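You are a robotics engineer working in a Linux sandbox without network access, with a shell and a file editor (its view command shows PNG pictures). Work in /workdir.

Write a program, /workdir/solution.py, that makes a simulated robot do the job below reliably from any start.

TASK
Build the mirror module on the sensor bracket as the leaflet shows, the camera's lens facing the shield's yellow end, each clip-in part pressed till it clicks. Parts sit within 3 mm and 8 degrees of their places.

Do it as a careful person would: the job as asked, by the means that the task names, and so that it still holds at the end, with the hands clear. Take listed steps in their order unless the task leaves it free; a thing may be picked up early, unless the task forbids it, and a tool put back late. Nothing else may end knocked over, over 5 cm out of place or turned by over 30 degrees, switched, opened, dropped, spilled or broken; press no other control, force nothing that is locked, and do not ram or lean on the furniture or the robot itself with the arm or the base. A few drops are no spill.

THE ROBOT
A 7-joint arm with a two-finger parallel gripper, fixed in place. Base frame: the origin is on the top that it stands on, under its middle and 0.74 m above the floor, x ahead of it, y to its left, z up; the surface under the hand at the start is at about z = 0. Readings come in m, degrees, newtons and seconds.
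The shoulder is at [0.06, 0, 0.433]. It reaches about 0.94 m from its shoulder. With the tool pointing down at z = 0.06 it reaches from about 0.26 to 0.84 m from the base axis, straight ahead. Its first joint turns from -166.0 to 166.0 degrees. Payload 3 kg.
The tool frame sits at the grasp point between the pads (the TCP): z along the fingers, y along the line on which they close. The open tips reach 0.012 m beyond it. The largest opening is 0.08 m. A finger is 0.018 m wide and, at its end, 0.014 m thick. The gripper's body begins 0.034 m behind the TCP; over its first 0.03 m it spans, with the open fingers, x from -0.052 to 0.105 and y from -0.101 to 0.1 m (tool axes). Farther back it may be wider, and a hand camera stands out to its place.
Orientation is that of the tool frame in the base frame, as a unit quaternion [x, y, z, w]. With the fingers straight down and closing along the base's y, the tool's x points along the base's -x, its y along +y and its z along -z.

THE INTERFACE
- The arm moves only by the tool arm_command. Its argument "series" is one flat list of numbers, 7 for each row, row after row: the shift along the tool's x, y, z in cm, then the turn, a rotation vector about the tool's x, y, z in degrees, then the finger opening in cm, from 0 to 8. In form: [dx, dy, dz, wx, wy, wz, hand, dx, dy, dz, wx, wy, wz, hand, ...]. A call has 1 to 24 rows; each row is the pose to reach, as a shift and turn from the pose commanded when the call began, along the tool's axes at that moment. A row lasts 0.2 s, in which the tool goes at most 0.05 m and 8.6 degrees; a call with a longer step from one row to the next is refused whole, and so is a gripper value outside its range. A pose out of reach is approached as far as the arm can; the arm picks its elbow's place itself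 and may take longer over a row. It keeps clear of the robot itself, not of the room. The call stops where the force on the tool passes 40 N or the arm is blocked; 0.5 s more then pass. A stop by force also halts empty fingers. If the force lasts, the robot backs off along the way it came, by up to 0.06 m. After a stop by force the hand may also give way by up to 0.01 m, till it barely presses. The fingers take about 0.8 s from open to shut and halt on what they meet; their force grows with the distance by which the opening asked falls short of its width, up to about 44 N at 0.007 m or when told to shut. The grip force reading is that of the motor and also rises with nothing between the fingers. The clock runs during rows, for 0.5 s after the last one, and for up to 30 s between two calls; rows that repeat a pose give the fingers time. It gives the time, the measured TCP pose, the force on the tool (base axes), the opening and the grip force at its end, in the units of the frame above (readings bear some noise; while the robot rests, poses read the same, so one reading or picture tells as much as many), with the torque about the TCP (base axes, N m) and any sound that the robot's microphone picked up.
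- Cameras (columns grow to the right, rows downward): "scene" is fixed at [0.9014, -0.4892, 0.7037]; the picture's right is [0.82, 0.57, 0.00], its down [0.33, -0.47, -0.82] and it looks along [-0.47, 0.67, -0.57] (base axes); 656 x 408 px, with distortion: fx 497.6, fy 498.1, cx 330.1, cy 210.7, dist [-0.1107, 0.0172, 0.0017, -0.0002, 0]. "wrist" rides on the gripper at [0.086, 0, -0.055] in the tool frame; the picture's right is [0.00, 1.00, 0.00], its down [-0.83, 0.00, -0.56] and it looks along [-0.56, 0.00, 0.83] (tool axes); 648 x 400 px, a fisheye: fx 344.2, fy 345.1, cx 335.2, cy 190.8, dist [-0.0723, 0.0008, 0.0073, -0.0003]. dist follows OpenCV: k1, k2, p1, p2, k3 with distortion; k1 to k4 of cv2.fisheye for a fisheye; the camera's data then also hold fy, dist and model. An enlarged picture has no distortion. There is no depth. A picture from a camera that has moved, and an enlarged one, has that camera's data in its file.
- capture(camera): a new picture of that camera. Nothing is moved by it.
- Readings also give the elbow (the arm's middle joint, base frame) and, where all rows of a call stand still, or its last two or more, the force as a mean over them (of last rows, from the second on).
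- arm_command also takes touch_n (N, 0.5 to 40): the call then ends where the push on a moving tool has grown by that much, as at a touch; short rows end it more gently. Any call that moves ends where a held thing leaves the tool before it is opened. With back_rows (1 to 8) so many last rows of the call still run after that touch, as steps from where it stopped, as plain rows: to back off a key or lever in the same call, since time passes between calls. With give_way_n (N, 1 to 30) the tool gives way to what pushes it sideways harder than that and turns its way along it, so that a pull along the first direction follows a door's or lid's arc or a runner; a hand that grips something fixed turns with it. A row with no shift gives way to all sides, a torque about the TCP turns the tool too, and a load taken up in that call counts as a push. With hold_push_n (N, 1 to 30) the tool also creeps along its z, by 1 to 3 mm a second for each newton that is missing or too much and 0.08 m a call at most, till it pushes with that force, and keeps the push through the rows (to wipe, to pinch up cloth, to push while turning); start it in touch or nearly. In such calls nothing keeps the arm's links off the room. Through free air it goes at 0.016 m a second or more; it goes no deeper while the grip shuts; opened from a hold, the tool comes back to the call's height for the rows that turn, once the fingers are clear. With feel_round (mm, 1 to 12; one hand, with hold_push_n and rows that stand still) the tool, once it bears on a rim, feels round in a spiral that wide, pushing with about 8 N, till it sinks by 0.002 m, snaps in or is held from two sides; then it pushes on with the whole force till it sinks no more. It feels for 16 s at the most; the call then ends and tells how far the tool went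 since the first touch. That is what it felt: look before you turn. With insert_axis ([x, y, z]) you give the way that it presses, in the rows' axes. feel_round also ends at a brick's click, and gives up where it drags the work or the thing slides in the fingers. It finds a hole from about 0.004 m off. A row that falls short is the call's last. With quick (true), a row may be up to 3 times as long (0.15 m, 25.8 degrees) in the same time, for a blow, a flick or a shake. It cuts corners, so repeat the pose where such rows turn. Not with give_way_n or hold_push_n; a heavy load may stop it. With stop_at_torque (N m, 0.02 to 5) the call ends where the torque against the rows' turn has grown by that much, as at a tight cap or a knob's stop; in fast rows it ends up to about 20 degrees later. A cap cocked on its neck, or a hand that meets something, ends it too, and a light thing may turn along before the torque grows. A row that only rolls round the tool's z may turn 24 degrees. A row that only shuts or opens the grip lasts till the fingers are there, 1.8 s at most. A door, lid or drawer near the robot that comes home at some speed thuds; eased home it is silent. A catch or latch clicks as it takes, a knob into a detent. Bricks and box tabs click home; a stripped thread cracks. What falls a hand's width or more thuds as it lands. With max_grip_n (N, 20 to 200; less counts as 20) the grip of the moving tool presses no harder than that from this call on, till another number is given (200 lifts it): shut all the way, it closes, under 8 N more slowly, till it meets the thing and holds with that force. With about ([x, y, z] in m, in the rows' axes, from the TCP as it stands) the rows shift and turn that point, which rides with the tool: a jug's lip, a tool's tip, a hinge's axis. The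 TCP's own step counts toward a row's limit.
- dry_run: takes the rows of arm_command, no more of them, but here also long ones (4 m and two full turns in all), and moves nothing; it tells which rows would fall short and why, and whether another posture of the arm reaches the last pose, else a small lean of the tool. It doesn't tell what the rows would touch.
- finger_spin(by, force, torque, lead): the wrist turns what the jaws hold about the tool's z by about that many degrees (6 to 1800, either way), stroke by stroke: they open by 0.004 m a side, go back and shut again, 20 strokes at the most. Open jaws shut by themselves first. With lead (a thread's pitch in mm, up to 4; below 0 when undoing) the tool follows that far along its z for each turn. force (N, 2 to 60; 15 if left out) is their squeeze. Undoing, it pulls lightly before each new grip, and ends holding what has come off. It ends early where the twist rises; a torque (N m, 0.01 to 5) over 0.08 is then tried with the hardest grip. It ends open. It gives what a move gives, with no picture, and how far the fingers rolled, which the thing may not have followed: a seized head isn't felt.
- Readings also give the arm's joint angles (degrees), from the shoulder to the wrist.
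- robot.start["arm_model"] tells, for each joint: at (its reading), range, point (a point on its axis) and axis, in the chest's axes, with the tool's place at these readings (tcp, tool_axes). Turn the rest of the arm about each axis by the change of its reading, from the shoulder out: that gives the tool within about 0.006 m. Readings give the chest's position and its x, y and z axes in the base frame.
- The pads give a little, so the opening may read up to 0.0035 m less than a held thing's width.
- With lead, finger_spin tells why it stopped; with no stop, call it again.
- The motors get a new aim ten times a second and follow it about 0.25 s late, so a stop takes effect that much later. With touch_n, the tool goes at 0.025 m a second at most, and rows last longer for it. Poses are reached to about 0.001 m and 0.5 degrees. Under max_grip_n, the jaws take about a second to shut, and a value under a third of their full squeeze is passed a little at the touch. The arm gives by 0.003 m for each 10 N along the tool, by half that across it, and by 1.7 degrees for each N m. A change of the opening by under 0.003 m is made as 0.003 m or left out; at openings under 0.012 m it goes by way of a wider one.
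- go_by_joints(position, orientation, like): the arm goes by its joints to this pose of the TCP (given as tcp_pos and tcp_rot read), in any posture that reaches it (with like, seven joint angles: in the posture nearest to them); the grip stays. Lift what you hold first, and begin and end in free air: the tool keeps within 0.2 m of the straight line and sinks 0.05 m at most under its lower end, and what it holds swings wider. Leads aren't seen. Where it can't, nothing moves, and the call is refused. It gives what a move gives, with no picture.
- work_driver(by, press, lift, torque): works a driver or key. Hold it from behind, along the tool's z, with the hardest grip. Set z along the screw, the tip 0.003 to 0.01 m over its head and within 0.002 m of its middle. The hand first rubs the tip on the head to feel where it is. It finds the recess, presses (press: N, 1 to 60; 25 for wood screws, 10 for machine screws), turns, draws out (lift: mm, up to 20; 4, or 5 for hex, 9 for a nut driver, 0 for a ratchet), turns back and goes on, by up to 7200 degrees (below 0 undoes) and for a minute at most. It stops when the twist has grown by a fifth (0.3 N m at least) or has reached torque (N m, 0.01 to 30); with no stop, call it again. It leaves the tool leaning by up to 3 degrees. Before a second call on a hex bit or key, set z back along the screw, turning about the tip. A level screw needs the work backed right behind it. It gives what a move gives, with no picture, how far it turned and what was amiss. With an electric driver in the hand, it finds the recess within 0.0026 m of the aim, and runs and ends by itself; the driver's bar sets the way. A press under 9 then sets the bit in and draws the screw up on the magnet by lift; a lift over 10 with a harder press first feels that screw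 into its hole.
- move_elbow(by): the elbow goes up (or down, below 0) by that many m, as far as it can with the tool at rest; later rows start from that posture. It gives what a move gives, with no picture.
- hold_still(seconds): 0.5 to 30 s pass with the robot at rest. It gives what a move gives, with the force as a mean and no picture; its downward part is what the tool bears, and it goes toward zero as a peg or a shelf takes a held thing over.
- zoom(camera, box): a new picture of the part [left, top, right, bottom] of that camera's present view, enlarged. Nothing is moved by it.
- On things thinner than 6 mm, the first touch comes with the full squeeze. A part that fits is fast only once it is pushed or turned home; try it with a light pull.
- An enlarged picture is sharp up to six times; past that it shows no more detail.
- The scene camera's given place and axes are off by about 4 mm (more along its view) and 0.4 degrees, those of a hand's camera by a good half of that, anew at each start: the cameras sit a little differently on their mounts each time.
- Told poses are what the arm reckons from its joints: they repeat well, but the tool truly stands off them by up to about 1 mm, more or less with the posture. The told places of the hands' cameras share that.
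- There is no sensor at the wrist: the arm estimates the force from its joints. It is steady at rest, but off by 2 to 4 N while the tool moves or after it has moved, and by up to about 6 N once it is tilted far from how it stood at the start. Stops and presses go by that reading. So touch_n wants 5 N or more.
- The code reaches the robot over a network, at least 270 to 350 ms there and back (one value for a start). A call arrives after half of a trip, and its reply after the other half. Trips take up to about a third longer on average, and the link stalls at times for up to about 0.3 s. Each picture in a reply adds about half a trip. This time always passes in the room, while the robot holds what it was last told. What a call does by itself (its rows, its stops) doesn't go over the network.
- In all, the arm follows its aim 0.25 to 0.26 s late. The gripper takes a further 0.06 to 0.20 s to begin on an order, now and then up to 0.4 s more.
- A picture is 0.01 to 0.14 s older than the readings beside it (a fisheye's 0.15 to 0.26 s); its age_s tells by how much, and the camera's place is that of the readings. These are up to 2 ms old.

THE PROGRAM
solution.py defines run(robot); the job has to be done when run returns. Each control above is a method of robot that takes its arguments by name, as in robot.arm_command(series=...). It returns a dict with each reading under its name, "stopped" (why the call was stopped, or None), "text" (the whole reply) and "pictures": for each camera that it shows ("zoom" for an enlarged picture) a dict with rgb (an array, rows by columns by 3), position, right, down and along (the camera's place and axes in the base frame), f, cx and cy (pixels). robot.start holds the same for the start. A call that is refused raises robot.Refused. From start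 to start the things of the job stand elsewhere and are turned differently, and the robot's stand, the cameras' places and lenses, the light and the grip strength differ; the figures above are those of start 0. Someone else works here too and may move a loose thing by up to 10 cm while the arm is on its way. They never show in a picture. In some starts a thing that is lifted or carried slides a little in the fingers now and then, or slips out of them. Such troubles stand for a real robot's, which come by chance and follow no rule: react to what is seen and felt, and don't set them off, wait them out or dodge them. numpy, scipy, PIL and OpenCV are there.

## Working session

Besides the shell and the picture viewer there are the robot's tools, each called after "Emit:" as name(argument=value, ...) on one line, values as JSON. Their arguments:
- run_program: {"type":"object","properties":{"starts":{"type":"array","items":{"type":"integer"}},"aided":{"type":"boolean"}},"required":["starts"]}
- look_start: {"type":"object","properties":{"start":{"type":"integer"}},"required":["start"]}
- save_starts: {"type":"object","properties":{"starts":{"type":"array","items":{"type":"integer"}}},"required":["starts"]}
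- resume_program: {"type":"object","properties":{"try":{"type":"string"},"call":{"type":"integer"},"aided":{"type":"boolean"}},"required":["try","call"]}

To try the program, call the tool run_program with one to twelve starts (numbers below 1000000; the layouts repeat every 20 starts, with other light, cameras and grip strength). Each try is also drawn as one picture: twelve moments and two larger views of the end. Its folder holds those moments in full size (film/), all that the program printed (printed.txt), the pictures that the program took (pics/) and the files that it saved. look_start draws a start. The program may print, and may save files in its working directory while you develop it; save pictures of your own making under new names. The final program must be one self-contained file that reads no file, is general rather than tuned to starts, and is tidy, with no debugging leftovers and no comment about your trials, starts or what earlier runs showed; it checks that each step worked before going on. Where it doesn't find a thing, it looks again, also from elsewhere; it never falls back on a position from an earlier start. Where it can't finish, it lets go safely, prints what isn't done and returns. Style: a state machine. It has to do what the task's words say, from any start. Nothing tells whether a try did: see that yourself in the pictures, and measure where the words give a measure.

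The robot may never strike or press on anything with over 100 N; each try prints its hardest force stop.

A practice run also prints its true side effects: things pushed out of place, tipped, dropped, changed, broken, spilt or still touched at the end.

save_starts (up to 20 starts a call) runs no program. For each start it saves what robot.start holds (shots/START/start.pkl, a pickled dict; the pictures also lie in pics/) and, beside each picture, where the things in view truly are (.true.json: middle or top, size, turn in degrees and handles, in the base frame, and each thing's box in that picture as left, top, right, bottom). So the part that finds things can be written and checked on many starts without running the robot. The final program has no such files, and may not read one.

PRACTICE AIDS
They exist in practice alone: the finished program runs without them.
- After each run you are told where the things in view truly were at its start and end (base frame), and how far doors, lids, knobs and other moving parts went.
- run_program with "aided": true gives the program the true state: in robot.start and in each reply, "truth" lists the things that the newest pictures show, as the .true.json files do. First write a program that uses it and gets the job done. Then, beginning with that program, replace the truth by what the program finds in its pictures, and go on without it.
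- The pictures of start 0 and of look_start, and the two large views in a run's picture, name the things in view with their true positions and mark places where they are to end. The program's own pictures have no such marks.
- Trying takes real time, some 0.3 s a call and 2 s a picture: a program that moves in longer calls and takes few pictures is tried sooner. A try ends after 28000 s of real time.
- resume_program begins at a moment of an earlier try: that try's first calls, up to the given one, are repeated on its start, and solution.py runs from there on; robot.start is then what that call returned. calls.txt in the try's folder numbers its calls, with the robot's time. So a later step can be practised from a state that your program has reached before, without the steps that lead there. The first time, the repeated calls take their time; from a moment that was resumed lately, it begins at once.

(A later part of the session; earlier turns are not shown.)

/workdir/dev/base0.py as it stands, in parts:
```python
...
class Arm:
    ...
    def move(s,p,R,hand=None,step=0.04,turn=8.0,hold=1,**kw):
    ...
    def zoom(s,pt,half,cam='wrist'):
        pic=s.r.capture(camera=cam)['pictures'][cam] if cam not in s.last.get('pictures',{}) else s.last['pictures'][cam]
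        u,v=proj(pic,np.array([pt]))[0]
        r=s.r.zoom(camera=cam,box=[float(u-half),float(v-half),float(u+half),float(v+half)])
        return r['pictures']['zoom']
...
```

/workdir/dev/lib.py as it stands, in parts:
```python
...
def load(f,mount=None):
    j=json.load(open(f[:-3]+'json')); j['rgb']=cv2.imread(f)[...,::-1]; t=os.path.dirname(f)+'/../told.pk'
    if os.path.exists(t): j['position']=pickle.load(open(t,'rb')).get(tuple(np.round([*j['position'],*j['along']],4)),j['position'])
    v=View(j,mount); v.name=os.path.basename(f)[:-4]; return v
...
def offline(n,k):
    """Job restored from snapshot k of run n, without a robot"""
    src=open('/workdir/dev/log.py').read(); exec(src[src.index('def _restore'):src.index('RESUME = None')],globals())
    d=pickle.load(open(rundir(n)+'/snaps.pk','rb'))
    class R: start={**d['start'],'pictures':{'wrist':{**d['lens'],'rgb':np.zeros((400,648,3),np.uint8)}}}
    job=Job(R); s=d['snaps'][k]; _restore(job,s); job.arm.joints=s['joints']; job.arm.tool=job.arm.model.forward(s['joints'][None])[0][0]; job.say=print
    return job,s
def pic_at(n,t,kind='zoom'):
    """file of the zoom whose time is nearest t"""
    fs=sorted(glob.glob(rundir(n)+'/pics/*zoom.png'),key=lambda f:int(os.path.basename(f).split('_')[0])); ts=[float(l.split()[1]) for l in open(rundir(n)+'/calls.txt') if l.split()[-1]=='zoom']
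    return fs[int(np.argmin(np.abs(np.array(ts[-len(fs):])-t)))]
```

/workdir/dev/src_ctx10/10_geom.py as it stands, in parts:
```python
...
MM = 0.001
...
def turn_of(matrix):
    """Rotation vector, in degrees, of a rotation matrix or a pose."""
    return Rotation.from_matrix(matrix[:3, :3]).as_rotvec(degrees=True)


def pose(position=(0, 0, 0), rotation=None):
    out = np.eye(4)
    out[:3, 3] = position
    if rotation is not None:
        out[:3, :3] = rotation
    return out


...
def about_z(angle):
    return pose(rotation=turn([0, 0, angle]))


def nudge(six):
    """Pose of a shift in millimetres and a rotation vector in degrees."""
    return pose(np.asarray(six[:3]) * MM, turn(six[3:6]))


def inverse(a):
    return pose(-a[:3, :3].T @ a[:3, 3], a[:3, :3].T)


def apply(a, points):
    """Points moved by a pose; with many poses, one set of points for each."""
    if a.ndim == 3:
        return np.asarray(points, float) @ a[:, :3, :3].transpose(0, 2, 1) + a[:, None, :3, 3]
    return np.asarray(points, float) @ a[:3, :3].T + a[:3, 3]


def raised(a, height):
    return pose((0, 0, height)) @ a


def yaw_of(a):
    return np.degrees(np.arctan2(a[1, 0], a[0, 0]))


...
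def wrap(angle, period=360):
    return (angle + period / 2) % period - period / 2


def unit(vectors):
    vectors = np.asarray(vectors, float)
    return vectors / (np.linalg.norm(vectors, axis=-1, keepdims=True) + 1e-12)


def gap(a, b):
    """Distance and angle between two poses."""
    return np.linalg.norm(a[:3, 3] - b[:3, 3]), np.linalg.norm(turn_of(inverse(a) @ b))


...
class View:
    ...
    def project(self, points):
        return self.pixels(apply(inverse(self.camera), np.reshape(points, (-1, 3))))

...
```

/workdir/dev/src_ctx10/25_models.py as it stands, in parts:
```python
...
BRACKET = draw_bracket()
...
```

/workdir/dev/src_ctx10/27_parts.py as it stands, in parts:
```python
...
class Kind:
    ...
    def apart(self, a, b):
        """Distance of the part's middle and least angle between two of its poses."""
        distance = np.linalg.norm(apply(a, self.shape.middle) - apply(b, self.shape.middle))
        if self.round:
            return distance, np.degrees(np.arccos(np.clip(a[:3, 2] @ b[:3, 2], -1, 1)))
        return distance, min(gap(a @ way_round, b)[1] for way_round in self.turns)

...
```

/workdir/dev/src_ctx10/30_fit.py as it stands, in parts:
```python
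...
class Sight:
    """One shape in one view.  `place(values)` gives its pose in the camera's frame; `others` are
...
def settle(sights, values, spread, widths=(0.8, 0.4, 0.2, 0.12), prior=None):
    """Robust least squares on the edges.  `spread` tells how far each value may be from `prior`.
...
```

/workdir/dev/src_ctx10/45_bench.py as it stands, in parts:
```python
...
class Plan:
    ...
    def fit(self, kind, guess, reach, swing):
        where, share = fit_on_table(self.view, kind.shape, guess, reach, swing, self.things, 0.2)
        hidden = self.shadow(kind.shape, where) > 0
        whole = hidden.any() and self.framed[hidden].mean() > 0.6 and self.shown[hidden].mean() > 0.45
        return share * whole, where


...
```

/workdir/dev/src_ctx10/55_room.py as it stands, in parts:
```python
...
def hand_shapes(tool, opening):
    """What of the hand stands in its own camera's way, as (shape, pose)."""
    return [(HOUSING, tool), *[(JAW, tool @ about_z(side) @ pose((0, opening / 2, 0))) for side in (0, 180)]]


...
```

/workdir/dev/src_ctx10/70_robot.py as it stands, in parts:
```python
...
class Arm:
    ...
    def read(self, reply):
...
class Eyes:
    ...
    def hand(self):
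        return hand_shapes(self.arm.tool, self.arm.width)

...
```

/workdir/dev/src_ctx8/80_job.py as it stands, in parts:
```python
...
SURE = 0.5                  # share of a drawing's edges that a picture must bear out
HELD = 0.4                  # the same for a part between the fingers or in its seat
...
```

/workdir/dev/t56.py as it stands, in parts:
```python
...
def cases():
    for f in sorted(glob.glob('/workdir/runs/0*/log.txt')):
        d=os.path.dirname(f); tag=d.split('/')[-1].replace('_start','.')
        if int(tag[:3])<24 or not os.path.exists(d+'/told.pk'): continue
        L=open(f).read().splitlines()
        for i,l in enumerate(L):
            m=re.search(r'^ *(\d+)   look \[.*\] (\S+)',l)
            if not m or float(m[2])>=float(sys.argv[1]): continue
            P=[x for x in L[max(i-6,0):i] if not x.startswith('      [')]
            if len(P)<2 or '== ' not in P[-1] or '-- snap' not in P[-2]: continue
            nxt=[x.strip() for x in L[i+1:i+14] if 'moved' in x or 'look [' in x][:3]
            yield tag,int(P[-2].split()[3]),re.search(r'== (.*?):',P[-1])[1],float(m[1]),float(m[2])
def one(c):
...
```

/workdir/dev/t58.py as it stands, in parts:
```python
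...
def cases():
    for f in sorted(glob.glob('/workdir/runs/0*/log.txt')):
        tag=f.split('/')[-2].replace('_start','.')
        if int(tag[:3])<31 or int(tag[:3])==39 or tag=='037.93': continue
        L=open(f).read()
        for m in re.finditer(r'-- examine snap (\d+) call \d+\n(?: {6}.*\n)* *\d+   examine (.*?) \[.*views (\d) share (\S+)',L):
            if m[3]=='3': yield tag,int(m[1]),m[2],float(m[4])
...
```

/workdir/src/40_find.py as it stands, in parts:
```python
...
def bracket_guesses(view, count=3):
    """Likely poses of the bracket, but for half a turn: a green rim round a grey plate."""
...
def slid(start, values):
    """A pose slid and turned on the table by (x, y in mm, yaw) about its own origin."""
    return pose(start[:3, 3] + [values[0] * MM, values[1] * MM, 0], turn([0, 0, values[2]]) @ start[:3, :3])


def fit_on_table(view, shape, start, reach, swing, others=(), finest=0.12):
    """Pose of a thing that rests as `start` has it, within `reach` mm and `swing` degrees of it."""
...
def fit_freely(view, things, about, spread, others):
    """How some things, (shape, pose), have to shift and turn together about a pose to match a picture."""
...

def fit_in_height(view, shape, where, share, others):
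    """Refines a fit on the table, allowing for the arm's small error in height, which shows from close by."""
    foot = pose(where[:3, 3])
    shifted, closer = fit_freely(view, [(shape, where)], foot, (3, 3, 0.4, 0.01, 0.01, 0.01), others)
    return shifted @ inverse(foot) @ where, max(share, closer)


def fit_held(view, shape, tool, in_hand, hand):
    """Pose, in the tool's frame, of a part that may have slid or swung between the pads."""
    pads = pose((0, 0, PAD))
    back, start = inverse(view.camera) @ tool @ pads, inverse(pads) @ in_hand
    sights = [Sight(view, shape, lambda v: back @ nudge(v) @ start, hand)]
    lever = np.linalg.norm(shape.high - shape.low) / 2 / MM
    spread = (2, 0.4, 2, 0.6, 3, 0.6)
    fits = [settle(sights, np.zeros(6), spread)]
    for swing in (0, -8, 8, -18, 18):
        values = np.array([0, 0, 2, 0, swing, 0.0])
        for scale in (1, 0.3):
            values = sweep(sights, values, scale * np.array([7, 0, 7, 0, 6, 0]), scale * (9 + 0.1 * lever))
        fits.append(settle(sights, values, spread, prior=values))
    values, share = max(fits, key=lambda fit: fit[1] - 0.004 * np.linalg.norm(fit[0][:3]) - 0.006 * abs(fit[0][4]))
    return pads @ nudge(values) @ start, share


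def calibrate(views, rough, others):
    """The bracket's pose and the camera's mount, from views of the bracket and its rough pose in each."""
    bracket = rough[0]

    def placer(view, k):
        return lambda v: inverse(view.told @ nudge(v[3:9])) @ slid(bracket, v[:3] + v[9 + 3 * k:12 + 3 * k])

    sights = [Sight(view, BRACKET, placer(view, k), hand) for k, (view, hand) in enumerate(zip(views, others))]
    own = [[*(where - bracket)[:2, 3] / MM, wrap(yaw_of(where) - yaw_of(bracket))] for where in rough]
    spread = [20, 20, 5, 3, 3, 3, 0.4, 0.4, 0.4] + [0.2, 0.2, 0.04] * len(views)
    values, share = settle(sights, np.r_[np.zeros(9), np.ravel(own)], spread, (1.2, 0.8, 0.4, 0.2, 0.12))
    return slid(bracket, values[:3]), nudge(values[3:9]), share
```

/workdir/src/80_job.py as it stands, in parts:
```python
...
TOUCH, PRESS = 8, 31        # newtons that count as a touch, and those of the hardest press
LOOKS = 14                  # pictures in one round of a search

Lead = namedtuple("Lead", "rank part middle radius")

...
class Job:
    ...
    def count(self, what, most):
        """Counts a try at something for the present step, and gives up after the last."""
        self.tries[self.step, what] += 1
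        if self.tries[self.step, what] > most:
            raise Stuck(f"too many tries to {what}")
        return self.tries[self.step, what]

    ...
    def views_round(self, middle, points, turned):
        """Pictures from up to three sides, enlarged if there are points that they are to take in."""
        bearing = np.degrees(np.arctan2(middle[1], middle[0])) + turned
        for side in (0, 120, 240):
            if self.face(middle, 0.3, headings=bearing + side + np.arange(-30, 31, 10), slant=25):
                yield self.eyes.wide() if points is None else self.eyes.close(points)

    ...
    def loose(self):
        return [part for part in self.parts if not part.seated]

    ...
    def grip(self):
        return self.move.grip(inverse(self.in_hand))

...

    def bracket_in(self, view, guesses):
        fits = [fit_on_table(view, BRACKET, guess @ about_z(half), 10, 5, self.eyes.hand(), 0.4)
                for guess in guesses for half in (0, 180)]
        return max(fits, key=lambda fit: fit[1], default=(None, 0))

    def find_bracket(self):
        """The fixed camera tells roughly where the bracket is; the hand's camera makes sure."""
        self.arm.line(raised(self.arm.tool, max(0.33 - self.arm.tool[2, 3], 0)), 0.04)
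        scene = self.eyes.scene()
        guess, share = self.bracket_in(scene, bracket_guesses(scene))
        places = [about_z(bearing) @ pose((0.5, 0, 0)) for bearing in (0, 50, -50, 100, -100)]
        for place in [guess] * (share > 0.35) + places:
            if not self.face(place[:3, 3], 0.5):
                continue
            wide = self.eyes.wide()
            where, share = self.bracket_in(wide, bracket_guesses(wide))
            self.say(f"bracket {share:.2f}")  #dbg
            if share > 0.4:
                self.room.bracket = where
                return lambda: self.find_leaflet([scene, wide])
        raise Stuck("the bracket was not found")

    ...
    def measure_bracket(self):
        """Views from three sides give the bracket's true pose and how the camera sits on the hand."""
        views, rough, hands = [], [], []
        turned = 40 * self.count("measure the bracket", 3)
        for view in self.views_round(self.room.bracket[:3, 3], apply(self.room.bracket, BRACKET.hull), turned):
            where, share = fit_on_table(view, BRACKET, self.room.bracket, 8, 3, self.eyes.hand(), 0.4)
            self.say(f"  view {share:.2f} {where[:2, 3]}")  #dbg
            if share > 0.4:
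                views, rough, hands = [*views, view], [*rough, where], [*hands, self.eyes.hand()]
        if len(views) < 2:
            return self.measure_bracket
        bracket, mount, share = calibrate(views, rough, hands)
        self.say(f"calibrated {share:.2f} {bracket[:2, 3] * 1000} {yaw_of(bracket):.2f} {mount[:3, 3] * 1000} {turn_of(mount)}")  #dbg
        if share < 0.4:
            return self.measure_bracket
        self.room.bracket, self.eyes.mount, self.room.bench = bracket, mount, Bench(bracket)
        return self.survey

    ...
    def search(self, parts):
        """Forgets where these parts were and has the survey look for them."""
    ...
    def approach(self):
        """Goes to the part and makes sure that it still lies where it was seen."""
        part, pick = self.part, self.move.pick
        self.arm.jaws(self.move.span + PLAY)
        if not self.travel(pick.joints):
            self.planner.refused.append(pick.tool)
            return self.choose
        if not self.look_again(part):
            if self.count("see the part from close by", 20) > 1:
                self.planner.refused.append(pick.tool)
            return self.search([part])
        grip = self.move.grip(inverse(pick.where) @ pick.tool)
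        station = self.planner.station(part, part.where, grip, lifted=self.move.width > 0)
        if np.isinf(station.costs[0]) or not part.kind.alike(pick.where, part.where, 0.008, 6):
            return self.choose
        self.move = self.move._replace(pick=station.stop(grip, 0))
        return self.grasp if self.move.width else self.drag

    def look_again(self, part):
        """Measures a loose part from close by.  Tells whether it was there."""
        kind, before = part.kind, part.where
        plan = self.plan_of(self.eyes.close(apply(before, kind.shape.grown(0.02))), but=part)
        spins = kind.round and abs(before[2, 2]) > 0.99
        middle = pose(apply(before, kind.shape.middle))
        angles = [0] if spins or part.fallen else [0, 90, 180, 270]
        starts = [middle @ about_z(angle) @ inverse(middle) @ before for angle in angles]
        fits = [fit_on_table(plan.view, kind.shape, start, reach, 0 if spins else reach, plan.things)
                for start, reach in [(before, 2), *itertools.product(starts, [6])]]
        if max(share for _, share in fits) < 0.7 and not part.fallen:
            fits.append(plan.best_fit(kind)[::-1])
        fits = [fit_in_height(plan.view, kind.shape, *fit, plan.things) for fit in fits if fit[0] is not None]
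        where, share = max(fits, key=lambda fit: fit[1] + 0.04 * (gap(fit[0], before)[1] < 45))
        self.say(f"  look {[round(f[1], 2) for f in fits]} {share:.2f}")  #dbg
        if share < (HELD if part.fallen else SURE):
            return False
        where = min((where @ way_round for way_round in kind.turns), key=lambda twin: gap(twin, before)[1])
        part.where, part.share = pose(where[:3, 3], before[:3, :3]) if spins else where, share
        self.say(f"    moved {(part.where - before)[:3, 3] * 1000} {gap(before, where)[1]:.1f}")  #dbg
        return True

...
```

```bash
cd /workdir; f=runs/043_start78/log.txt; n=$(grep -n "== sensor cover" $f | head -1 | cut -d: -f1); sed -n "$((n-1)),$((n+75))p" $f | cut -c1-190; echo ...; tail -22 $f | cut -c1-190
```

```text
 517 -- snap 13 call 254
 517 == sensor cover: cost 3.5 w 56 lean 24 > 24 seat True tilt 0 > 0
 530   look [0.46, 0.46, 0.09, 0.45, 0.1, 0.44] 0.46
 530 survey: 4875 open, worth 0.99, missing ['sensor cover']
 538    mirror stem=0.24 sensor cover=0.64
 538 survey: 3210 open, worth 0.99, missing []
 538 -- snap 14 call 264
 538 == sensor cover: cost 3.6 w 56 lean 24 > 24 seat True tilt 0 > 0
 549   look [0.46, 0.46, 0.1, 0.45, 0.1, 0.44] 0.46
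 549 survey: 4884 open, worth 0.99, missing ['sensor cover']
 557    mirror stem=0.24 sensor cover=0.62
 557 survey: 3217 open, worth 0.99, missing []
 557 -- snap 15 call 273
 557 == sensor cover: cost 3.8 w 56 lean 24 > 24 seat True tilt 0 > 0
 568   look [0.45, 0.45, 0.1, 0.45, 0.1, 0.45] 0.45
 568 survey: 4884 open, worth 0.99, missing ['sensor cover']
 576    mirror stem=0.26 sensor cover=0.63
 576 survey: 3210 open, worth 0.99, missing []
 576 -- snap 16 call 282
 576 == sensor cover: cost 3.9 w 56 lean 30 > 30 seat True tilt 0 > 0
 586   look [0.46, 0.46, 0.13, 0.45, 0.12, np.float64(0.45)] 0.46
 586 survey: 4885 open, worth 0.99, missing ['sensor cover']
 593    mirror stem=0.25 sensor cover=0.66
 593 survey: 3212 open, worth 0.99, missing []
 593 -- snap 17 call 290
 593 == sensor cover: cost 3.8 w 56 lean 24 > 24 seat True tilt 0 > 0
 606   look [0.52, 0.88, 0.15, 0.87, 0.15, 0.88] 0.88
 606     moved [-0.93  3.19 -2.27] 0.0
 616   grasp off [-0.39  0.31  0.03] width 55.7
 626   in hand 0.76 [0.21 0.86 0.23] [ 0.52  0.42 -0.15] snap 18
 626   seat 0.46 [-0.29  0.67 -1.3 ] [0.05 0.16 0.  ]
 631   over [ 0.04 -0.67  8.27] [0.24 0.14 0.1 ]
 633   press [0.34 0.63 3.77] [ 0.4 -0.3  0. ] 0
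 635   press [0.44 0.43 3.67] [-0.3  3.6 10.7] 0
 637   press [0.44 0.83 3.47] [ 0.5  4.5 17.3] 0
 639   press [ 0.64  1.83 -0.53] [ 2.7  3.9 10.4] 0
 642   press [ 1.04  2.33 -1.53] [ 0.   8.2 15.2] 1
 648   seat 0.35 [ 0.16 -0.09 -1.24] [-0.11  0.01 -0.1 ]
 648   check 0.76 [ 0.62  2.05 -2.1 ] [-0.46 -0.26 -0.06]
 648 -- snap 19 call 314
 648 == sensor cover: cost 0.0 w 56 lean 0 > 0 seat True tilt 0 > 0
 656   look [0.28, 0.34, 0.13, 0.35, 0.13, np.float64(0.36)] 0.34
 656 survey: 5022 open, worth 0.99, missing ['sensor cover']
 665    mirror stem=0.23 sensor cover=0.62
 665 survey: 2605 open, worth 0.86, missing []
 665 -- snap 20 call 323
 665 == sensor cover: cost 0.1 w 56 lean 0 > 0 seat True tilt 0 > 0
 676   look [0.38, 0.38, 0.11, 0.38, 0.12, np.float64(0.35)] 0.38
 676 survey: 5022 open, worth 0.99, missing ['sensor cover']
 685    mirror stem=0.23 sensor cover=0.62
 685 survey: 2610 open, worth 0.88, missing []
 685 -- snap 21 call 332
 685 == sensor cover: cost 0.1 w 56 lean 0 > 0 seat True tilt 0 > 0
 693   look [0.36, 0.36, 0.13, 0.35, 0.12, 0.36] 0.36
 693 survey: 5022 open, worth 0.99, missing ['sensor cover']
 699    mirror stem=0.22 sensor cover=0.60
 699 survey: 2855 open, worth 0.89, missing []
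 699 -- snap 22 call 339
 699 == sensor cover: cost 0.2 w 56 lean 6 > 6 seat True tilt 0 > 0
 706   look [0.43, 0.43, 0.11, 0.4, 0.11, np.float64(0.41)] 0.43
 706 survey: 5022 open, worth 0.99, missing ['sensor cover']
 712    mirror stem=0.23 sensor cover=0.63
 712 survey: 2857 open, worth 0.89, missing []
 712 -- snap 23 call 346
 712 == sensor cover: cost 0.2 w 56 lean 6 > 6 seat True tilt 0 > 0
 723   look [0.39, 0.35, 0.11, 0.35, 0.1, np.float64(0.37)] 0.39
 723 survey: 5022 open, worth 0.99, missing ['sensor cover']
 732    mirror stem=0.22 sensor cover=0.62
 732 survey: 2601 open, worth 0.87, missing []
 732 -- snap 24 call 355
 732 == sensor cover: cost 0.3 w 56 lean 0 > 0 seat True tilt 0 > 0
 743   look [0.37, 0.35, 0.11, 0.35, 0.11, np.float64(0.37)] 0.37
 743 survey: 5022 open, worth 0.99, missing ['sensor cover']
 752    mirror stem=0.23 sensor cover=0.69
 752 survey: 2602 open, worth 0.87, missing []
 752 -- snap 25 call 364
 752 == sensor cover: cost 0.3 w 56 lean 0 > 0 seat True tilt 0 > 0
...
 965 survey: 5022 open, worth 0.99, missing ['sensor cover']
 972    mirror stem=0.23 sensor cover=0.61
 972 survey: 2852 open, worth 0.89, missing []
 972 -- snap 38 call 473
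 972 == sensor cover: cost 1.1 w 56 lean 0 > 0 seat True tilt 0 > 0
 980   look [0.37, 0.38, 0.11, 0.38, 0.11, np.float64(0.41)] 0.38
 980 survey: 5022 open, worth 0.99, missing ['sensor cover']
 986    mirror stem=0.23 sensor cover=0.70
 986 survey: 2858 open, worth 0.89, missing []
 986 -- snap 39 call 480
 986 Traceback (most recent call last):
  File "solution.py", line 1902, in run
    state = state()
  File "solution.py", line 2511, in _choose2
    return _choose(self)
  File "solution.py", line 2162, in choose
    self.count(f"fetch the {kind.name}", 20)
    ~~~~~~~~~~^^^^^^^^^^^^^^^^^^^^^^^^^^^^^^
  File "solution.py", line 1925, in count
    raise Stuck(f"too many tries to {what}")
<run_path>.Stuck: too many tries to fetch the sensor cover
```

```bash
cd /workdir && for r in 043_start78 035_start78; do echo $r; grep -E "bracket 0|view |calibrated" runs/$r/log.txt | cut -c1-150; grep -E "moved|  seat" runs/$r/log.txt | head -22 | awk '{$1="";print}' | tr '\n' ';' | cut -c1-1100; echo; done; echo; for f in runs/03[1-9]*/log.txt runs/04*/log.txt; do grep -m1 calibrated $f | sed "s|^ *[0-9]* |$(basename $(dirname $f)) |"; done | sort -k3,3n | head -14;  for f in runs/03[1-9]*/log.txt runs/04*/log.txt; do grep -m1 calibrated $f; done | awk '{print $3}' | sort -n | tr '\n' ' '
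```

```text
043_start78
   8 bracket 0.44
  15   view 0.42 [ 0.51 -0.12]
  20   view 0.36 [ 0.51 -0.12]
  28   view 0.47 [ 0.51 -0.12]
  28 calibrated 0.45 [ 506.78 -116.63] -44.87 [ 2.08  2.03 -3.3 ] [-0.14 -0.05 -0.02]
 moved [-0.42 0.24 -0.69] 0.2; seat 0.35 [-0.5 -0.14 0.1 ] [-0.01 -0.04 0.3 ]; seat 0.43 [-1.17 -0.64 -0.11] [-0.01 -0. -0.01]; seat 0.29 [ 0.34 0.99 -0.38] [-0.07 0.06 0.01]; moved [-2.9 -1.19 -1.76] 0.0; seat 0.35 [-0.1 0.09 -0.81] [ 0.09 0.35 -0.02]; seat 0.33 [-0.11 -0.05 0.33] [-0.06 0.04 0.07]; moved [ 0.49 -0.03 -1.4 ] 0.1; seat 0.38 [-0.17 -0.05 -0.04] [-0.08 0.03 0.01]; seat 0.37 [-0.37 0.2 -0.01] [-0.02 0. 0.02]; seat 0.34 [-0.58 0.31 0.11] [-0.03 0.03 0.06]; moved [-0.58 -0.07 -1.09] 0.3; seat 0.40 [-0.35 -0.12 0.09] [-0.1 -0.04 0.05]; seat 0.38 [-0.32 -0.01 0. ] [-0.03 -0. 0.05]; seat 0.40 [-0.98 0.44 -1.53] [-0.22 -0.15 0.02]; moved [-3.18 2.77 -0.29] 3.5; seat 0.49 [-0.88 0.01 -1.52] [ 0.01 -0.13 0.17]; seat 0.48 [-0.83 -0.42 -0.63] [ 0.02 -0.09 -0.07]; moved [-0.11 2.25 -0.62] 6.3; seat 0.49 [-1.2 0.04 -1.61] [ 0.03 -0.23 0.08]; seat 0.46 [-0.87 -0.09 -0.44] [-0.15 0.03 0.16]; moved [-0.93 3.19 -2.27] 0.0;

035_start78
   8 bracket 0.44
  15   view 0.47 [ 0.5  -0.12]
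  20   view 0.36 [ 0.51 -0.12]
  28   view 0.45 [ 0.5  -0.12]
  28 calibrated 0.76 [ 505.14 -117.15] -44.92 [ 0.41  1.55 -7.92] [-0.36  0.21  0.12]
 moved [-0.43 0.27 0.23] 0.1; moved [ 0.32 -0.29 0.8 ] 0.2; moved [-0.3 0.05 0.78] 0.1; seat 0.73 [ 0.31 -0.07 -0.25] [-0.14 -0.08 -0.01]; seat 0.75 [ 0.32 -0.22 0.01] [-0.08 -0.11 -0.01]; moved [-0.41 2.5 0.87] 0.1; moved [ 0.3 1.22 -0.02] 0.2; moved [ 0. -0.46 0.14] 0.1; seat 0.87 [ 0.27 -0.56 -0.11] [-0.22 0.01 -0.05]; seat 0.81 [ 0.55 -0.48 0.07] [-0.2 0.08 -0.03]; moved [-0. 0.9 0.3] 0.1; seat 0.69 [ 0.94 -0.09 0.05] [-0.04 0.07 0.03]; seat 0.79 [0.89 0.03 0.25] [-0.02 0.06 0.03]; moved [0. 0.62 0.2 ] 0.0; seat 0.85 [-0.37 0.12 -0.23] [-0.1 0.1 -0.01]; seat 0.81 [-0.16 -0.05 0.12] [-0.1 0.08 0.02]; moved [1.19 0.46 0.32] 0.0; seat 0.80 [ 1.15 0.08 -0.12] [-0.11 0.22 -0.08]; seat 0.82 [ 0.91 -0.08 0.05] [-0.19 0.19 0.01]; moved [-0.88 1.43 0.33] 0.0; seat 0.90 [ 0.44 -0.17 -0.01] [-0.01 -0.03 0.02]; seat 0.80 [ 0.42 -0.31 0.59] [-0.07 -0.04 0.03];


043_start78 calibrated 0.45 [ 506.78 -116.63] -44.87 [ 2.08  2.03 -3.3 ] [-0.14 -0.05 -0.02]
032_start59 calibrated 0.60 [440.44 273.53] -0.26 [-2.87 -0.79 -5.04] [-0.3   0.18  0.19]
038_start110 calibrated 0.60 [441.   275.89] -0.27 [-1.62 -1.2  -2.64] [ 0.3  -0.2  -0.04]
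037_start94 calibrated 0.62 [ 275.43 -439.53] -89.92 [-1.09  1.39  2.78] [-0.11  0.04  0.1 ]
036_start89 calibrated 0.63 [439.42 274.36] 0.05 [0.82 1.24 1.47] [-0.06  0.01 -0.15]
032_start49 calibrated 0.64 [440.57 274.41] 0.06 [-0.29 -2.72 -2.42] [ 0.19 -0.2  -0.02]
035_start69 calibrated 0.64 [440.94 275.5 ] 0.03 [ 1.65 -0.09 -0.24] [-0.04 -0.03  0.02]
036_start86 calibrated 0.64 [439.88 274.7 ] 0.05 [-1.78 -0.73  1.16] [ 0.13  0.23 -0.04]
031_start49 calibrated 0.65 [440.59 274.36] 0.11 [-0.18 -2.65 -2.45] [ 0.2  -0.21 -0.06]
034_start69 calibrated 0.65 [440.84 275.49] -0.01 [ 1.62 -0.03 -0.32] [-0.05 -0.01  0.03]
040_start112 calibrated 0.65 [ 275.1  -439.61] -89.89 [-1.57 -0.49 -5.47] [-0.16 -0.15  0.1 ]
032_start58 calibrated 0.66 [ 505.78 -116.56] -44.85 [ 0.47  1.44 -1.52] [-0.03  0.12 -0.1 ]
038_start109 calibrated 0.66 [440.36 275.72] -0.02 [ 0.57  0.59 -0.16] [-0.04 -0.12  0.04]
032_start50 calibrated 0.67 [440.29 273.96] 0.01 [-1.4  -2.49  3.9 ] [-0.34 -0.01 -0.13]
0.45 0.60 0.60 0.62 0.63 0.64 0.64 0.64 0.65 0.65 0.65 0.66 0.66 0.67 0.67 0.67 0.68 0.68 0.68 0.68 0.68 0.68 0.69 0.69 0.69 0.70 0.70 0.70 0.71 0.71 0.71 0.71 0.71 0.71 0.71 0.72 0.72 0.72 0.72 0.72 0.72 0.72 0.73 0.73 0.73 0.73 0.73 0.73 0.73 0.73 0.73 0.74 0.74 0.74 0.74 0.74 0.74 0.75 0.75 0.75 0.75 0.75 0.75 0.75 0.75 0.75 0.75 0.75 0.75 0.76 0.76 0.76 0.76 0.76 0.77 0.77 0.78 0.78 0.79 
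```

```bash
cd /workdir; grep -n "class View" -A42 src/10_geom.py src/20_shape.py | cut -d- -f3- | head -60; grep -n "class Eyes" -A48 src/70_robot.py | cut -d- -f2-; echo; for f in runs/03[1-9]*/log.txt runs/04*/log.txt; do grep -E "^ *[0-9]+ bracket" $f; done | awk '{print $3}' | sort -n | tr '\n' ' '; echo; for f in runs/03[1-9]*/log.txt runs/04*/log.txt; do grep -m1 calibrated $f; done | sed 's/.*\] *\(-\?[0-9.]*\) \[\(.*\)\] \[\(.*\)\]/\2 \3/' | python3 -c "
import sys,numpy as np
a=np.loadtxt(sys.stdin); print(a.std(0).round(2),np.abs(a).max(0))"
```

```text
src/10_geom.py:107:class View:
    """A picture with its camera.  `mount` corrects the camera's told place."""

    def __init__(self, picture, mount=None):
        self.rgb = np.ascontiguousarray(picture["rgb"])
        axes = np.array([picture["right"], picture["down"], picture["along"]], float).T
        self.told = pose(picture["position"], Rotation.from_matrix(axes).as_matrix())
        self.focal = np.array([picture["f"], picture.get("fy", picture["f"])], float)
        self.middle = np.array([picture["cx"], picture["cy"]], float)
        self.model = picture.get("model") if picture.get("dist") is not None else None
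        self.dist = np.asarray(picture["dist"], float) if self.model else None
        self.camera = self.told if mount is None else self.told @ mount
        self._slopes = {}

    def _distort(self, xy):
        k = self.dist
        r2 = np.sum(xy * xy, axis=1, keepdims=True)
        if self.model == "fisheye":
            r = np.sqrt(r2) + 1e-12
            t = np.arctan(r)
            return xy * t * (1 + t**2 * (k[0] + t**2 * (k[1] + t**2 * (k[2] + t**2 * k[3])))) / r
        r2 = np.minimum(r2, 1.5)
        x, y = xy[:, :1], xy[:, 1:]
        skew = np.hstack([2 * k[2] * x * y + k[3] * (r2 + 2 * x * x),
                          k[2] * (r2 + 2 * y * y) + 2 * k[3] * x * y])
        return xy * (1 + r2 * (k[0] + r2 * (k[1] + r2 * k[4]))) + skew

    def pixels(self, local):
        """Pixels of points given in the camera's frame."""
        xy = local[:, :2] / np.maximum(local[:, 2:], 1e-4)
        return (self._distort(xy) if self.model else xy) * self.focal + self.middle

    def project(self, points):
        return self.pixels(apply(inverse(self.camera), np.reshape(points, (-1, 3))))

    def shows(self, pixels, margin=3):
        rows, columns = self.rgb.shape[:2]
        u, v = pixels[:, 0], pixels[:, 1]
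        return (u >= margin) & (u < columns - 1 - margin) & (v >= margin) & (v < rows - 1 - margin)

    def slopes(self, blur):
        """The smoothed picture and its derivatives along the columns and the rows."""
        if blur not in self._slopes:
71:class Eyes:
    """The hand's camera."""

    def __init__(self, robot, arm):
        self.robot, self.arm = robot, arm
        self.lens = View(robot.start["pictures"]["wrist"])
        self.place = inverse(arm.tool) @ self.lens.told         # in the tool's frame, as told
        self.mount = np.eye(4)

    def hand(self):
        return hand_shapes(self.arm.tool, self.arm.width)

    def scene(self):
        return View(self.robot.capture(camera="scene")["pictures"]["scene"])

    def on_hand(self, picture):
        """The camera's told place and the tool's differ by an offset, so the place is taken from the tool."""
        axes = np.array([picture["right"], picture["down"], picture["along"]]).T
        return View({**picture, "position": self.arm.tool[:3, 3] - axes @ inverse(self.place)[:3, 3]}, self.mount)

    def wide(self):
        return self.on_hand(self.robot.capture(camera="wrist")["pictures"]["wrist"])

    def close(self, points):
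        """An enlarged picture that takes in these points."""
        pixels = self.lens.pixels(apply(inverse(self.arm.tool @ self.place @ self.mount), points))
        size = np.array(self.lens.rgb.shape[1::-1])
        low, high = np.clip([pixels.min(axis=0), pixels.max(axis=0)], 0, size)
        half = np.clip(np.max(high - low) / 2 + 8, 56, size[1] / 2)
        middle = np.clip((low + high) / 2, half, size - half)
        box = np.clip(np.r_[middle - half, middle + half], 0, np.tile(size, 2))
        return self.on_hand(self.robot.zoom(camera="wrist", box=box.tolist())["pictures"]["zoom"])

0.38 0.43 0.44 0.44 0.45 0.45 0.46 0.46 0.46 0.46 0.46 0.47 0.48 0.48 0.48 0.48 0.48 0.49 0.49 0.49 0.50 0.50 0.50 0.50 0.50 0.50 0.50 0.50 0.51 0.51 0.51 0.51 0.52 0.52 0.53 0.53 0.53 0.53 0.53 0.53 0.53 0.53 0.53 0.53 0.54 0.54 0.54 0.54 0.54 0.54 0.54 0.55 0.55 0.56 0.56 0.56 0.56 0.56 0.56 0.57 0.57 0.57 0.57 0.57 0.58 0.58 0.58 0.58 0.58 0.58 0.59 0.59 0.59 0.59 0.59 0.60 0.61 0.62 0.62 0.63 
[1.5  1.41 2.63 0.14 0.12 0.13] [3.86 3.45 7.92 0.36 0.3  0.44]
```

```bash
cd /workdir && python3 - <<'E'
p='/workdir/src/40_find.py'; s=open(p).read()
old=s[s.index('def calibrate('):]
new='''def fit_bracket(view, guess, depth, reach, swing, hand):
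    """Pose of the bracket, were the camera `depth` mm further along its view than it is told to be."""
    shift = pose(depth * MM * view.camera[:3, 2])
    where, share = fit_on_table(view, BRACKET, inverse(shift) @ guess, reach, swing, hand, 0.4)
    return shift @ where, share


def calibrate(views, hands, guess, depth):
    """The bracket's pose and the camera's mount, from views of the bracket and a guess at each."""
    rough = [fit_bracket(view, guess, depth, 8, 3, hand)[0] for view, hand in zip(views, hands)]
    bracket = rough[0]

    def placer(view, k):
        return lambda v: inverse(view.told @ nudge(v[3:9])) @ slid(bracket, v[:3] + v[9 + 3 * k:12 + 3 * k])

    sights = [Sight(view, BRACKET, placer(view, k), hand) for k, (view, hand) in enumerate(zip(views, hands))]
    own = [[*(where - bracket)[:2, 3] / MM, wrap(yaw_of(where) - yaw_of(bracket))] for where in rough]
    spread = [20, 20, 5, 3, 3, 3, 0.4, 0.4, 0.4] + [0.2, 0.2, 0.04] * len(views)
    start = np.r_[np.zeros(5), depth, np.zeros(3), np.ravel(own)]
    values, share = settle(sights, start, spread, (1.2, 0.8, 0.4, 0.2, 0.12))
    return slid(bracket, values[:3]), nudge(values[3:9]), share
'''
open(p,'w').write(s.replace(old,new))
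p='/workdir/src/80_job.py'; s=open(p).read()
old=s[s.index('    def bracket_in('):s.index('    def find_bracket(')]
s=s.replace(old,'''    def bracket_in(self, view, guesses, depths=(0,)):
        fits = [fit_bracket(view, guess @ about_z(half), depth, 10, 5, self.eyes.hand())
                for guess in guesses for half in (0, 180) for depth in depths]
        return max(fits, key=lambda fit: fit[1], default=(None, 0))

''')
s=s.replace("self.bracket_in(wide, bracket_guesses(wide))","self.bracket_in(wide, bracket_guesses(wide), DEPTHS)")
s=s.replace("LOOKS = 14                  # pictures in one round of a search\n","LOOKS = 14                  # pictures in one round of a search\nDEPTHS = (-9, -4.5, 0, 4.5, 9)      # millimetres by which the hand's camera may sit off along its view\n")
old=s[s.index('        views, rough, hands = [], [], []'):s.index('        self.room.bracket, self.eyes.mount, self.room.bench = bracket')]
s=s.replace(old,'''        tries, guess = self.count("measure the bracket", 4), self.room.bracket
        seen = [(view, self.eyes.hand()) for view in self.views_round(guess[:3, 3], apply(guess, BRACKET.hull), 40 * tries)]
        if len(seen) < 2:
            return self.measure_bracket
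        bracket, mount, share = max((calibrate(*zip(*seen), guess, depth) for depth in DEPTHS), key=lambda fit: fit[2])
        self.say(f"calibrated {share:.2f} {bracket[:2, 3] * 1000} {yaw_of(bracket):.2f} {mount[:3, 3] * 1000} {turn_of(mount)}")  #dbg
        if share < (0.57 if tries < 3 else SURE):
            return self.measure_bracket
''')
open(p,'w').write(s)
E
cat > dev/t59.py <<'E'
# bracket finding and calibration from each run's first pictures, with the camera's told place made wrong on purpose
exec(open('/workdir/dev/lib.py').read())
import copy,time
from multiprocessing import Pool
OLD={}
for f in sorted(glob.glob('/workdir/dev/src_ctx10/*.py')): exec(compile(open(f).read(),f,'exec'),OLD)
lay=pickle.load(open('/workdir/dev/layouts.pk','rb')); runs=pickle.load(open('/workdir/dev/layruns.pk','rb'))
def one(a):
    i,d=a; s=int(d.split('start')[1]); job=offline(runs[s%20],0)[0]; B=job.room.bracket; place=job.eyes.place
    key=lambda f:int(os.path.basename(f).split('_')[0])
    V=[load(f) for f in sorted(glob.glob(d+'/pics/*zoom.png'),key=key)[:3]]; W=load(sorted(glob.glob(d+'/pics/*wrist.png'),key=key)[1])
    H=[hand_shapes(v.camera@inverse(place),0.08) for v in V]; hw=hand_shapes(W.camera@inverse(place),0.08)
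    t=time.time(); B,mount,q0=max((calibrate(V,H,B,z) for z in DEPTHS),key=lambda f:f[2]); t=time.time()-t
    rng=np.random.default_rng(i); err=rng.normal(size=6)*[2.5,2.5,0,.22,.22,.22]; err[2]=rng.uniform(5,11)*rng.choice([-1,1])
    def off(v):
        v=copy.copy(v); v.told=v.camera=v.told@mount@inverse(nudge(err)); return v
    V=[off(v) for v in V]; W=off(W); G=bracket_guesses(W)
    F=[(*fit_bracket(W,g@about_z(h),z,10,5,hw),z) for g in G for h in (0,180) for z in DEPTHS]
    right=lambda f:gap(f[0],B)[0]<0.015 and gap(f[0],B)[1]<4
    best=lambda L:max([f[1] for f in L],default=0)
    w_old=(best([f for f in F if right(f) and f[2]==0]),best([f for f in F if not right(f) and f[2]==0])); w_new=(best([f for f in F if right(f)]),best([f for f in F if not right(f)]),best([f for f in F if gap(f[0],B)[0]>0.015]))
    g=max([f for f in F if right(f)],key=lambda f:f[1],default=(B,))[0]
    b,m,q=max((calibrate(V,H,g,z) for z in DEPTHS),key=lambda f:f[2]); e=np.linalg.norm(m[:3,3]*1000-err[:3])
    b2,m2,q2=calibrate(V,H,g,0); e2=np.linalg.norm(m2[:3,3]*1000-err[:3])
    qh=max(calibrate(V,H,g@about_z(180),z)[2] for z in DEPTHS[1:4])
    return d[-12:],q0,t,err[2],*w_old,*w_new,q,e,q2,e2,qh
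if __name__=='__main__':
    D=[d for n in sys.argv[1:] for d in sorted(glob.glob('/workdir/runs/%03d_*'%int(n)))]
    with Pool(2) as p: R=p.map(one,list(enumerate(D)),1)
    A=np.array([r[1:] for r in R],float); names='q0 secs dz wide_old wrong_old wide_new wrong_new elsewhere q_new err_new q_single err_single q_halfturn'.split()
    for n,c in zip(names,A.T): print(f'{n:11}',np.sort(c)[:4].round(2),np.median(c).round(2),np.sort(c)[-4:].round(2))
    print('margin old',np.sort(A[:,3]-A[:,4])[:5],'new',np.sort(A[:,5]-A[:,6])[:5],len(R))
    for r in R:
        if r[9]<0.6 or r[10]>1.5 or r[6]<0.43: print(r[0],np.round(r[1:],2))
E
time OMP_NUM_THREADS=1 timeout 570 python3 dev/t59.py 41 42 43 37 38
```

```text
q0          [0.6  0.62 0.66 0.67] 0.73 [0.78 0.78 0.79 0.79]
secs        [2.36 2.36 2.38 2.4 ] 2.51 [2.72 2.72 2.75 2.84]
dz          [-10.88 -10.28 -10.26 -10.25] -5.62 [ 9.81 10.16 10.8  10.95]
wide_old    [0.31 0.32 0.32 0.33] 0.41 [0.47 0.47 0.48 0.58]
wrong_old   [0.16 0.17 0.18 0.18] 0.22 [0.32 0.32 0.33 0.4 ]
wide_new    [0.46 0.48 0.49 0.49] 0.54 [0.58 0.59 0.59 0.6 ]
wrong_new   [0.27 0.28 0.29 0.29] 0.32 [0.36 0.37 0.37 0.4 ]
elsewhere   [0.   0.12 0.15 0.15] 0.21 [0.36 0.37 0.37 0.4 ]
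q_new       [0.6  0.62 0.66 0.67] 0.73 [0.77 0.78 0.78 0.79]
err_new     [0.06 0.07 0.1  0.1 ] 0.27 [0.88 0.96 0.97 1.34]
q_single    [0.33 0.36 0.37 0.39] 0.65 [0.75 0.78 0.78 0.79]
err_single  [0.06 0.07 0.1  0.1 ] 0.78 [7.82 7.87 8.36 8.42]
q_halfturn  [0.2  0.22 0.22 0.23] 0.33 [0.35 0.35 0.36 0.36]
margin old [0.051 0.072 0.083 0.122 0.123] new [0.131 0.151 0.157 0.186 0.192] 42
real	3m50.945s
user	7m27.839s
sys	0m1.753s
```

```bash
cd /workdir && sed -i 's/            if share > 0.4:\n                self.room.bracket = where/X/' src/80_job.py && python3 - <<'E'
p='/workdir/src/80_job.py'; s=open(p).read()
old='''            if share > 0.4:
                self.room.bracket = where'''
assert old in s; open(p,'w').write(s.replace(old,old.replace('0.4','0.42')))
E
cat > dev/t60.py <<'E'
# logged close looks again, with the camera's height made wrong so that the part appears DZ mm off
exec(open('/workdir/dev/lib.py').read())
import re
from multiprocessing import Pool
def cases():
    for f in sorted(glob.glob('/workdir/runs/0*/log.txt')):
        d=os.path.dirname(f); tag=d.split('/')[-1].replace('_start','.')
        if int(tag[:3]) not in (36,37,38): continue
        L=open(f).read().splitlines()
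        for i,l in enumerate(L):
            m=re.search(r'^ *(\d+)   look \[.*\] (\S+)',l)
            if not m or float(m[2])<0.5: continue
            P=[x for x in L[max(i-6,0):i] if not x.startswith('      [')]
            if len(P)<2 or '== ' not in P[-1] or '-- snap' not in P[-2]: continue
            yield tag,int(P[-2].split()[3]),re.search(r'== (.*?):',P[-1])[1],float(m[1]),float(m[2])
def one(c):
    tag,k,name,t,old=c
    job,s=offline(tag,k); v=load(pic_at(tag,t),job.eyes.mount); cam=v.camera
    parts=[p for p in job.loose() if p.kind.name==name]
    part=min(parts,key=lambda p:np.linalg.norm(v.project(apply(p.where,[p.kind.shape.middle]))[0]-324))
    job.arm.opening=job.arm.width=0.08; job.eyes.close=lambda pts:v; job.say=lambda t:None; before=part.where
    def look(dz):
        v.camera=raised(cam,dz); job.arm.tool=v.camera@inverse(job.eyes.place@job.eyes.mount); part.where=before
        return job.look_again(part),raised(part.where,-dz),part.share
    ok,true,q=look(0); z0=(true-before)[2,3]; out=[]
    if not ok: return name,None
    for dz in (-2.5,-1.7,1.7,2.5):
        ok,w,q=look(dz*MM-z0); out.append(part.kind.apart(w,true)[0]*1000 if ok else -1)
    return name,out
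if __name__=='__main__':
    C=list(cases()); rng=np.random.default_rng(0); pick=[]
    for n in sorted({c[2] for c in C}):
        L=[c for c in C if c[2]==n]; pick+=[L[i] for i in rng.permutation(len(L))[:20 if 'cover' in n or 'mirror' in n else 8]]
    with Pool(2) as p: R=p.map(one,pick,1)
    for n in sorted({r[0] for r in R}):
        A=np.array([o for k,o in R if k==n and o]); print(f'{n:16} n={len(A)} (+{sum(k==n and not o for k,o in R)} bad) rejected',(A<0).sum(0),'off>3mm',(A>3).sum(0),'worst',A.max(0).round(1))
E
time OMP_NUM_THREADS=1 timeout 570 python3 dev/t60.py
```

```text
glare shield     n=8 (+0 bad) rejected [0 0 0 0] off>3mm [0 0 1 0] worst [2.8 0.9 3.1 2.4]
humidity sensor  n=8 (+0 bad) rejected [0 0 0 0] off>3mm [0 0 0 0] worst [1.6 0.9 0.8 1.5]
lane camera      n=8 (+0 bad) rejected [0 0 0 0] off>3mm [1 0 0 0] worst [4.2 2.6 1.6 2.8]
light sensor     n=8 (+0 bad) rejected [0 0 0 0] off>3mm [0 0 0 0] worst [1.6 0.7 0.5 1. ]
mirror head      n=20 (+0 bad) rejected [0 0 0 6] off>3mm [12  0  0 11] worst [5.4 1.9 0.9 5.3]
mirror stem      n=20 (+0 bad) rejected [6 1 3 3] off>3mm [0 0 0 0] worst [2.3 0.8 0.7 2.7]
sensor cover     n=20 (+0 bad) rejected [0 0 0 0] off>3mm [1 1 0 1] worst [5.4 5.3 0.2 4.6]
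sensor lens      n=8 (+0 bad) rejected [0 0 0 1] off>3mm [0 0 0 0] worst [1.8 1.2 0.7 2.3]
real	3m45.267s
user	7m20.966s
sys	0m4.118s
```

```bash
cd /workdir && cat runs/03[1-9]*/log.txt | grep "moved" | sed 's/.*\[\(.*\)\].*/\1/' | awk '{print $3}' | python3 -c "
import sys,numpy as np
a=np.loadtxt(sys.stdin); print(len(a),np.percentile(a,[0,1,5,50,95,99,100]).round(2))"
python3 - <<'E'
p='/workdir/src/40_find.py'; s=open(p).read()
old=s[s.index('def fit_in_height('):s.index('def fit_held(')]
s=s.replace(old,'''def fit_in_height(view, shape, where, share, others):
    """Refines a fit on the table, allowing for the arm's small error in height, which shows from close by."""
    ray, fits = unit(apply(where, shape.middle) - view.camera[:3, 3]), []
    for depth in (0, -2, 2):
        start = pose(depth * MM * ray) @ where
        foot = pose(start[:3, 3])
        shifted, closer = fit_freely(view, [(shape, start)], foot, (3, 3, 0.4, 0.01, 0.01, 0.01), others)
        fits.append((shifted @ inverse(foot) @ start, closer - 0.02 * abs(depth)))
    where, closer = max(fits, key=lambda fit: fit[1])
    return where, max(share, closer)


''')
open(p,'w').write(s)
E
time OMP_NUM_THREADS=1 timeout 570 python3 dev/t60.py
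```

```text
glare shield     n=8 (+0 bad) rejected [0 0 0 0] off>3mm [0 0 1 0] worst [1.2 0.9 3.1 1. ]
humidity sensor  n=8 (+0 bad) rejected [0 0 0 0] off>3mm [0 0 0 0] worst [1.6 0.9 0.8 1.5]
lane camera      n=8 (+0 bad) rejected [0 0 0 0] off>3mm [1 0 0 0] worst [4.2 0.5 1.6 1.8]
light sensor     n=8 (+0 bad) rejected [0 0 0 0] off>3mm [0 0 0 0] worst [1.  0.7 0.5 0.5]
mirror head      n=20 (+0 bad) rejected [0 0 0 1] off>3mm [0 0 0 0] worst [1.3 2.2 0.4 0.2]
mirror stem      n=20 (+0 bad) rejected [4 1 2 2] off>3mm [0 0 0 0] worst [0.6 0.7 0.7 0.6]
sensor cover     n=20 (+0 bad) rejected [0 0 0 0] off>3mm [1 0 0 0] worst [5.4 0.5 0.2 0.3]
sensor lens      n=8 (+0 bad) rejected [0 0 0 0] off>3mm [0 0 0 0] worst [0.5 1.  0.9 1.4]ValueError: could not convert string to float: 'Refused:'

The above exception was the direct cause of the following exception:

Traceback (most recent call last):
  File "<string>", line 3, in <module>
    a=np.loadtxt(sys.stdin); print(len(a),np.percentile(a,[0,1,5,50,95,99,100]).round(2))
ValueError: could not convert string 'Refused:' to float64 at row 769, column 1.

real	5m24.351s
user	10m38.598s
sys	0m3.928s
```

```bash
cd /workdir && python3 - <<'E'
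p='/workdir/src/80_job.py'; s=open(p).read()
old=s[s.index('        if not self.look_again(part):\n            if self.count("see'):s.index('        grip = self.move.grip(inverse(pick.where) @ pick.tool)')]
s=s.replace(old,'''        missed = self.tries[self.step, "misses"]
        if not self.look_again(part, lenient=missed > 0):
            self.tries[self.step, "misses"] += 1
            if missed:
                self.planner.refused.append(pick.tool)
            return self.search([part])
''')
s=s.replace('''    def look_again(self, part):
        """Measures a loose part from close by.  Tells whether it was there."""''','''    def look_again(self, part, lenient=False):
        """Measures a loose part from close by.  Tells whether it was there.  A part that a search has
        just found anew may be judged leniently."""''')
s=s.replace("if share < (HELD if part.fallen else SURE):","if share < (HELD if part.fallen or lenient else SURE):")
open(p,'w').write(s)
E
dev/build.sh dev/log.py; sed -n '/def measure_bracket/,/def survey/p;/def approach/,/def drag/p' src/80_job.py
```

```text
2568 solution.py
    def measure_bracket(self):
        """Views from three sides give the bracket's true pose and how the camera sits on the hand."""
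        tries, guess = self.count("measure the bracket", 4), self.room.bracket
        seen = [(view, self.eyes.hand()) for view in self.views_round(guess[:3, 3], apply(guess, BRACKET.hull), 40 * tries)]
        if len(seen) < 2:
            return self.measure_bracket
        bracket, mount, share = max((calibrate(*zip(*seen), guess, depth) for depth in DEPTHS), key=lambda fit: fit[2])
        self.say(f"calibrated {share:.2f} {bracket[:2, 3] * 1000} {yaw_of(bracket):.2f} {mount[:3, 3] * 1000} {turn_of(mount)}")  #dbg
        if share < (0.57 if tries < 3 else SURE):
            return self.measure_bracket
        self.room.bracket, self.eyes.mount, self.room.bench = bracket, mount, Bench(bracket)
        return self.survey

    def survey(self):
    def approach(self):
        """Goes to the part and makes sure that it still lies where it was seen."""
        part, pick = self.part, self.move.pick
        self.arm.jaws(self.move.span + PLAY)
        if not self.travel(pick.joints):
            self.planner.refused.append(pick.tool)
            return self.choose
        missed = self.tries[self.step, "misses"]
        if not self.look_again(part, lenient=missed > 0):
            self.tries[self.step, "misses"] += 1
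            if missed:
                self.planner.refused.append(pick.tool)
            return self.search([part])
        grip = self.move.grip(inverse(pick.where) @ pick.tool)
        station = self.planner.station(part, part.where, grip, lifted=self.move.width > 0)
        if np.isinf(station.costs[0]) or not part.kind.alike(pick.where, part.where, 0.008, 6):
            return self.choose
        self.move = self.move._replace(pick=station.stop(grip, 0))
        return self.grasp if self.move.width else self.drag

    def look_again(self, part, lenient=False):
        """Measures a loose part from close by.  Tells whether it was there.  A part that a search has
        just found anew may be judged leniently."""
        kind, before = part.kind, part.where
        plan = self.plan_of(self.eyes.close(apply(before, kind.shape.grown(0.02))), but=part)
        spins = kind.round and abs(before[2, 2]) > 0.99
        middle = pose(apply(before, kind.shape.middle))
        angles = [0] if spins or part.fallen else [0, 90, 180, 270]
        starts = [middle @ about_z(angle) @ inverse(middle) @ before for angle in angles]
        fits = [fit_on_table(plan.view, kind.shape, start, reach, 0 if spins else reach, plan.things)
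                for start, reach in [(before, 2), *itertools.product(starts, [6])]]
        if max(share for _, share in fits) < 0.7 and not part.fallen:
            fits.append(plan.best_fit(kind)[::-1])
        fits = [fit_in_height(plan.view, kind.shape, *fit, plan.things) for fit in fits if fit[0] is not None]
        where, share = max(fits, key=lambda fit: fit[1] + 0.04 * (gap(fit[0], before)[1] < 45))
        self.say(f"  look {[round(f[1], 2) for f in fits]} {share:.2f}")  #dbg
        if share < (HELD if part.fallen or lenient else SURE):
            return False
        where = min((where @ way_round for way_round in kind.turns), key=lambda twin: gap(twin, before)[1])
        part.where, part.share = pose(where[:3, 3], before[:3, :3]) if spins else where, share
        self.say(f"    moved {(part.where - before)[:3, 3] * 1000} {gap(before, where)[1]:.1f}")  #dbg
        return True

    def drag(self):
```

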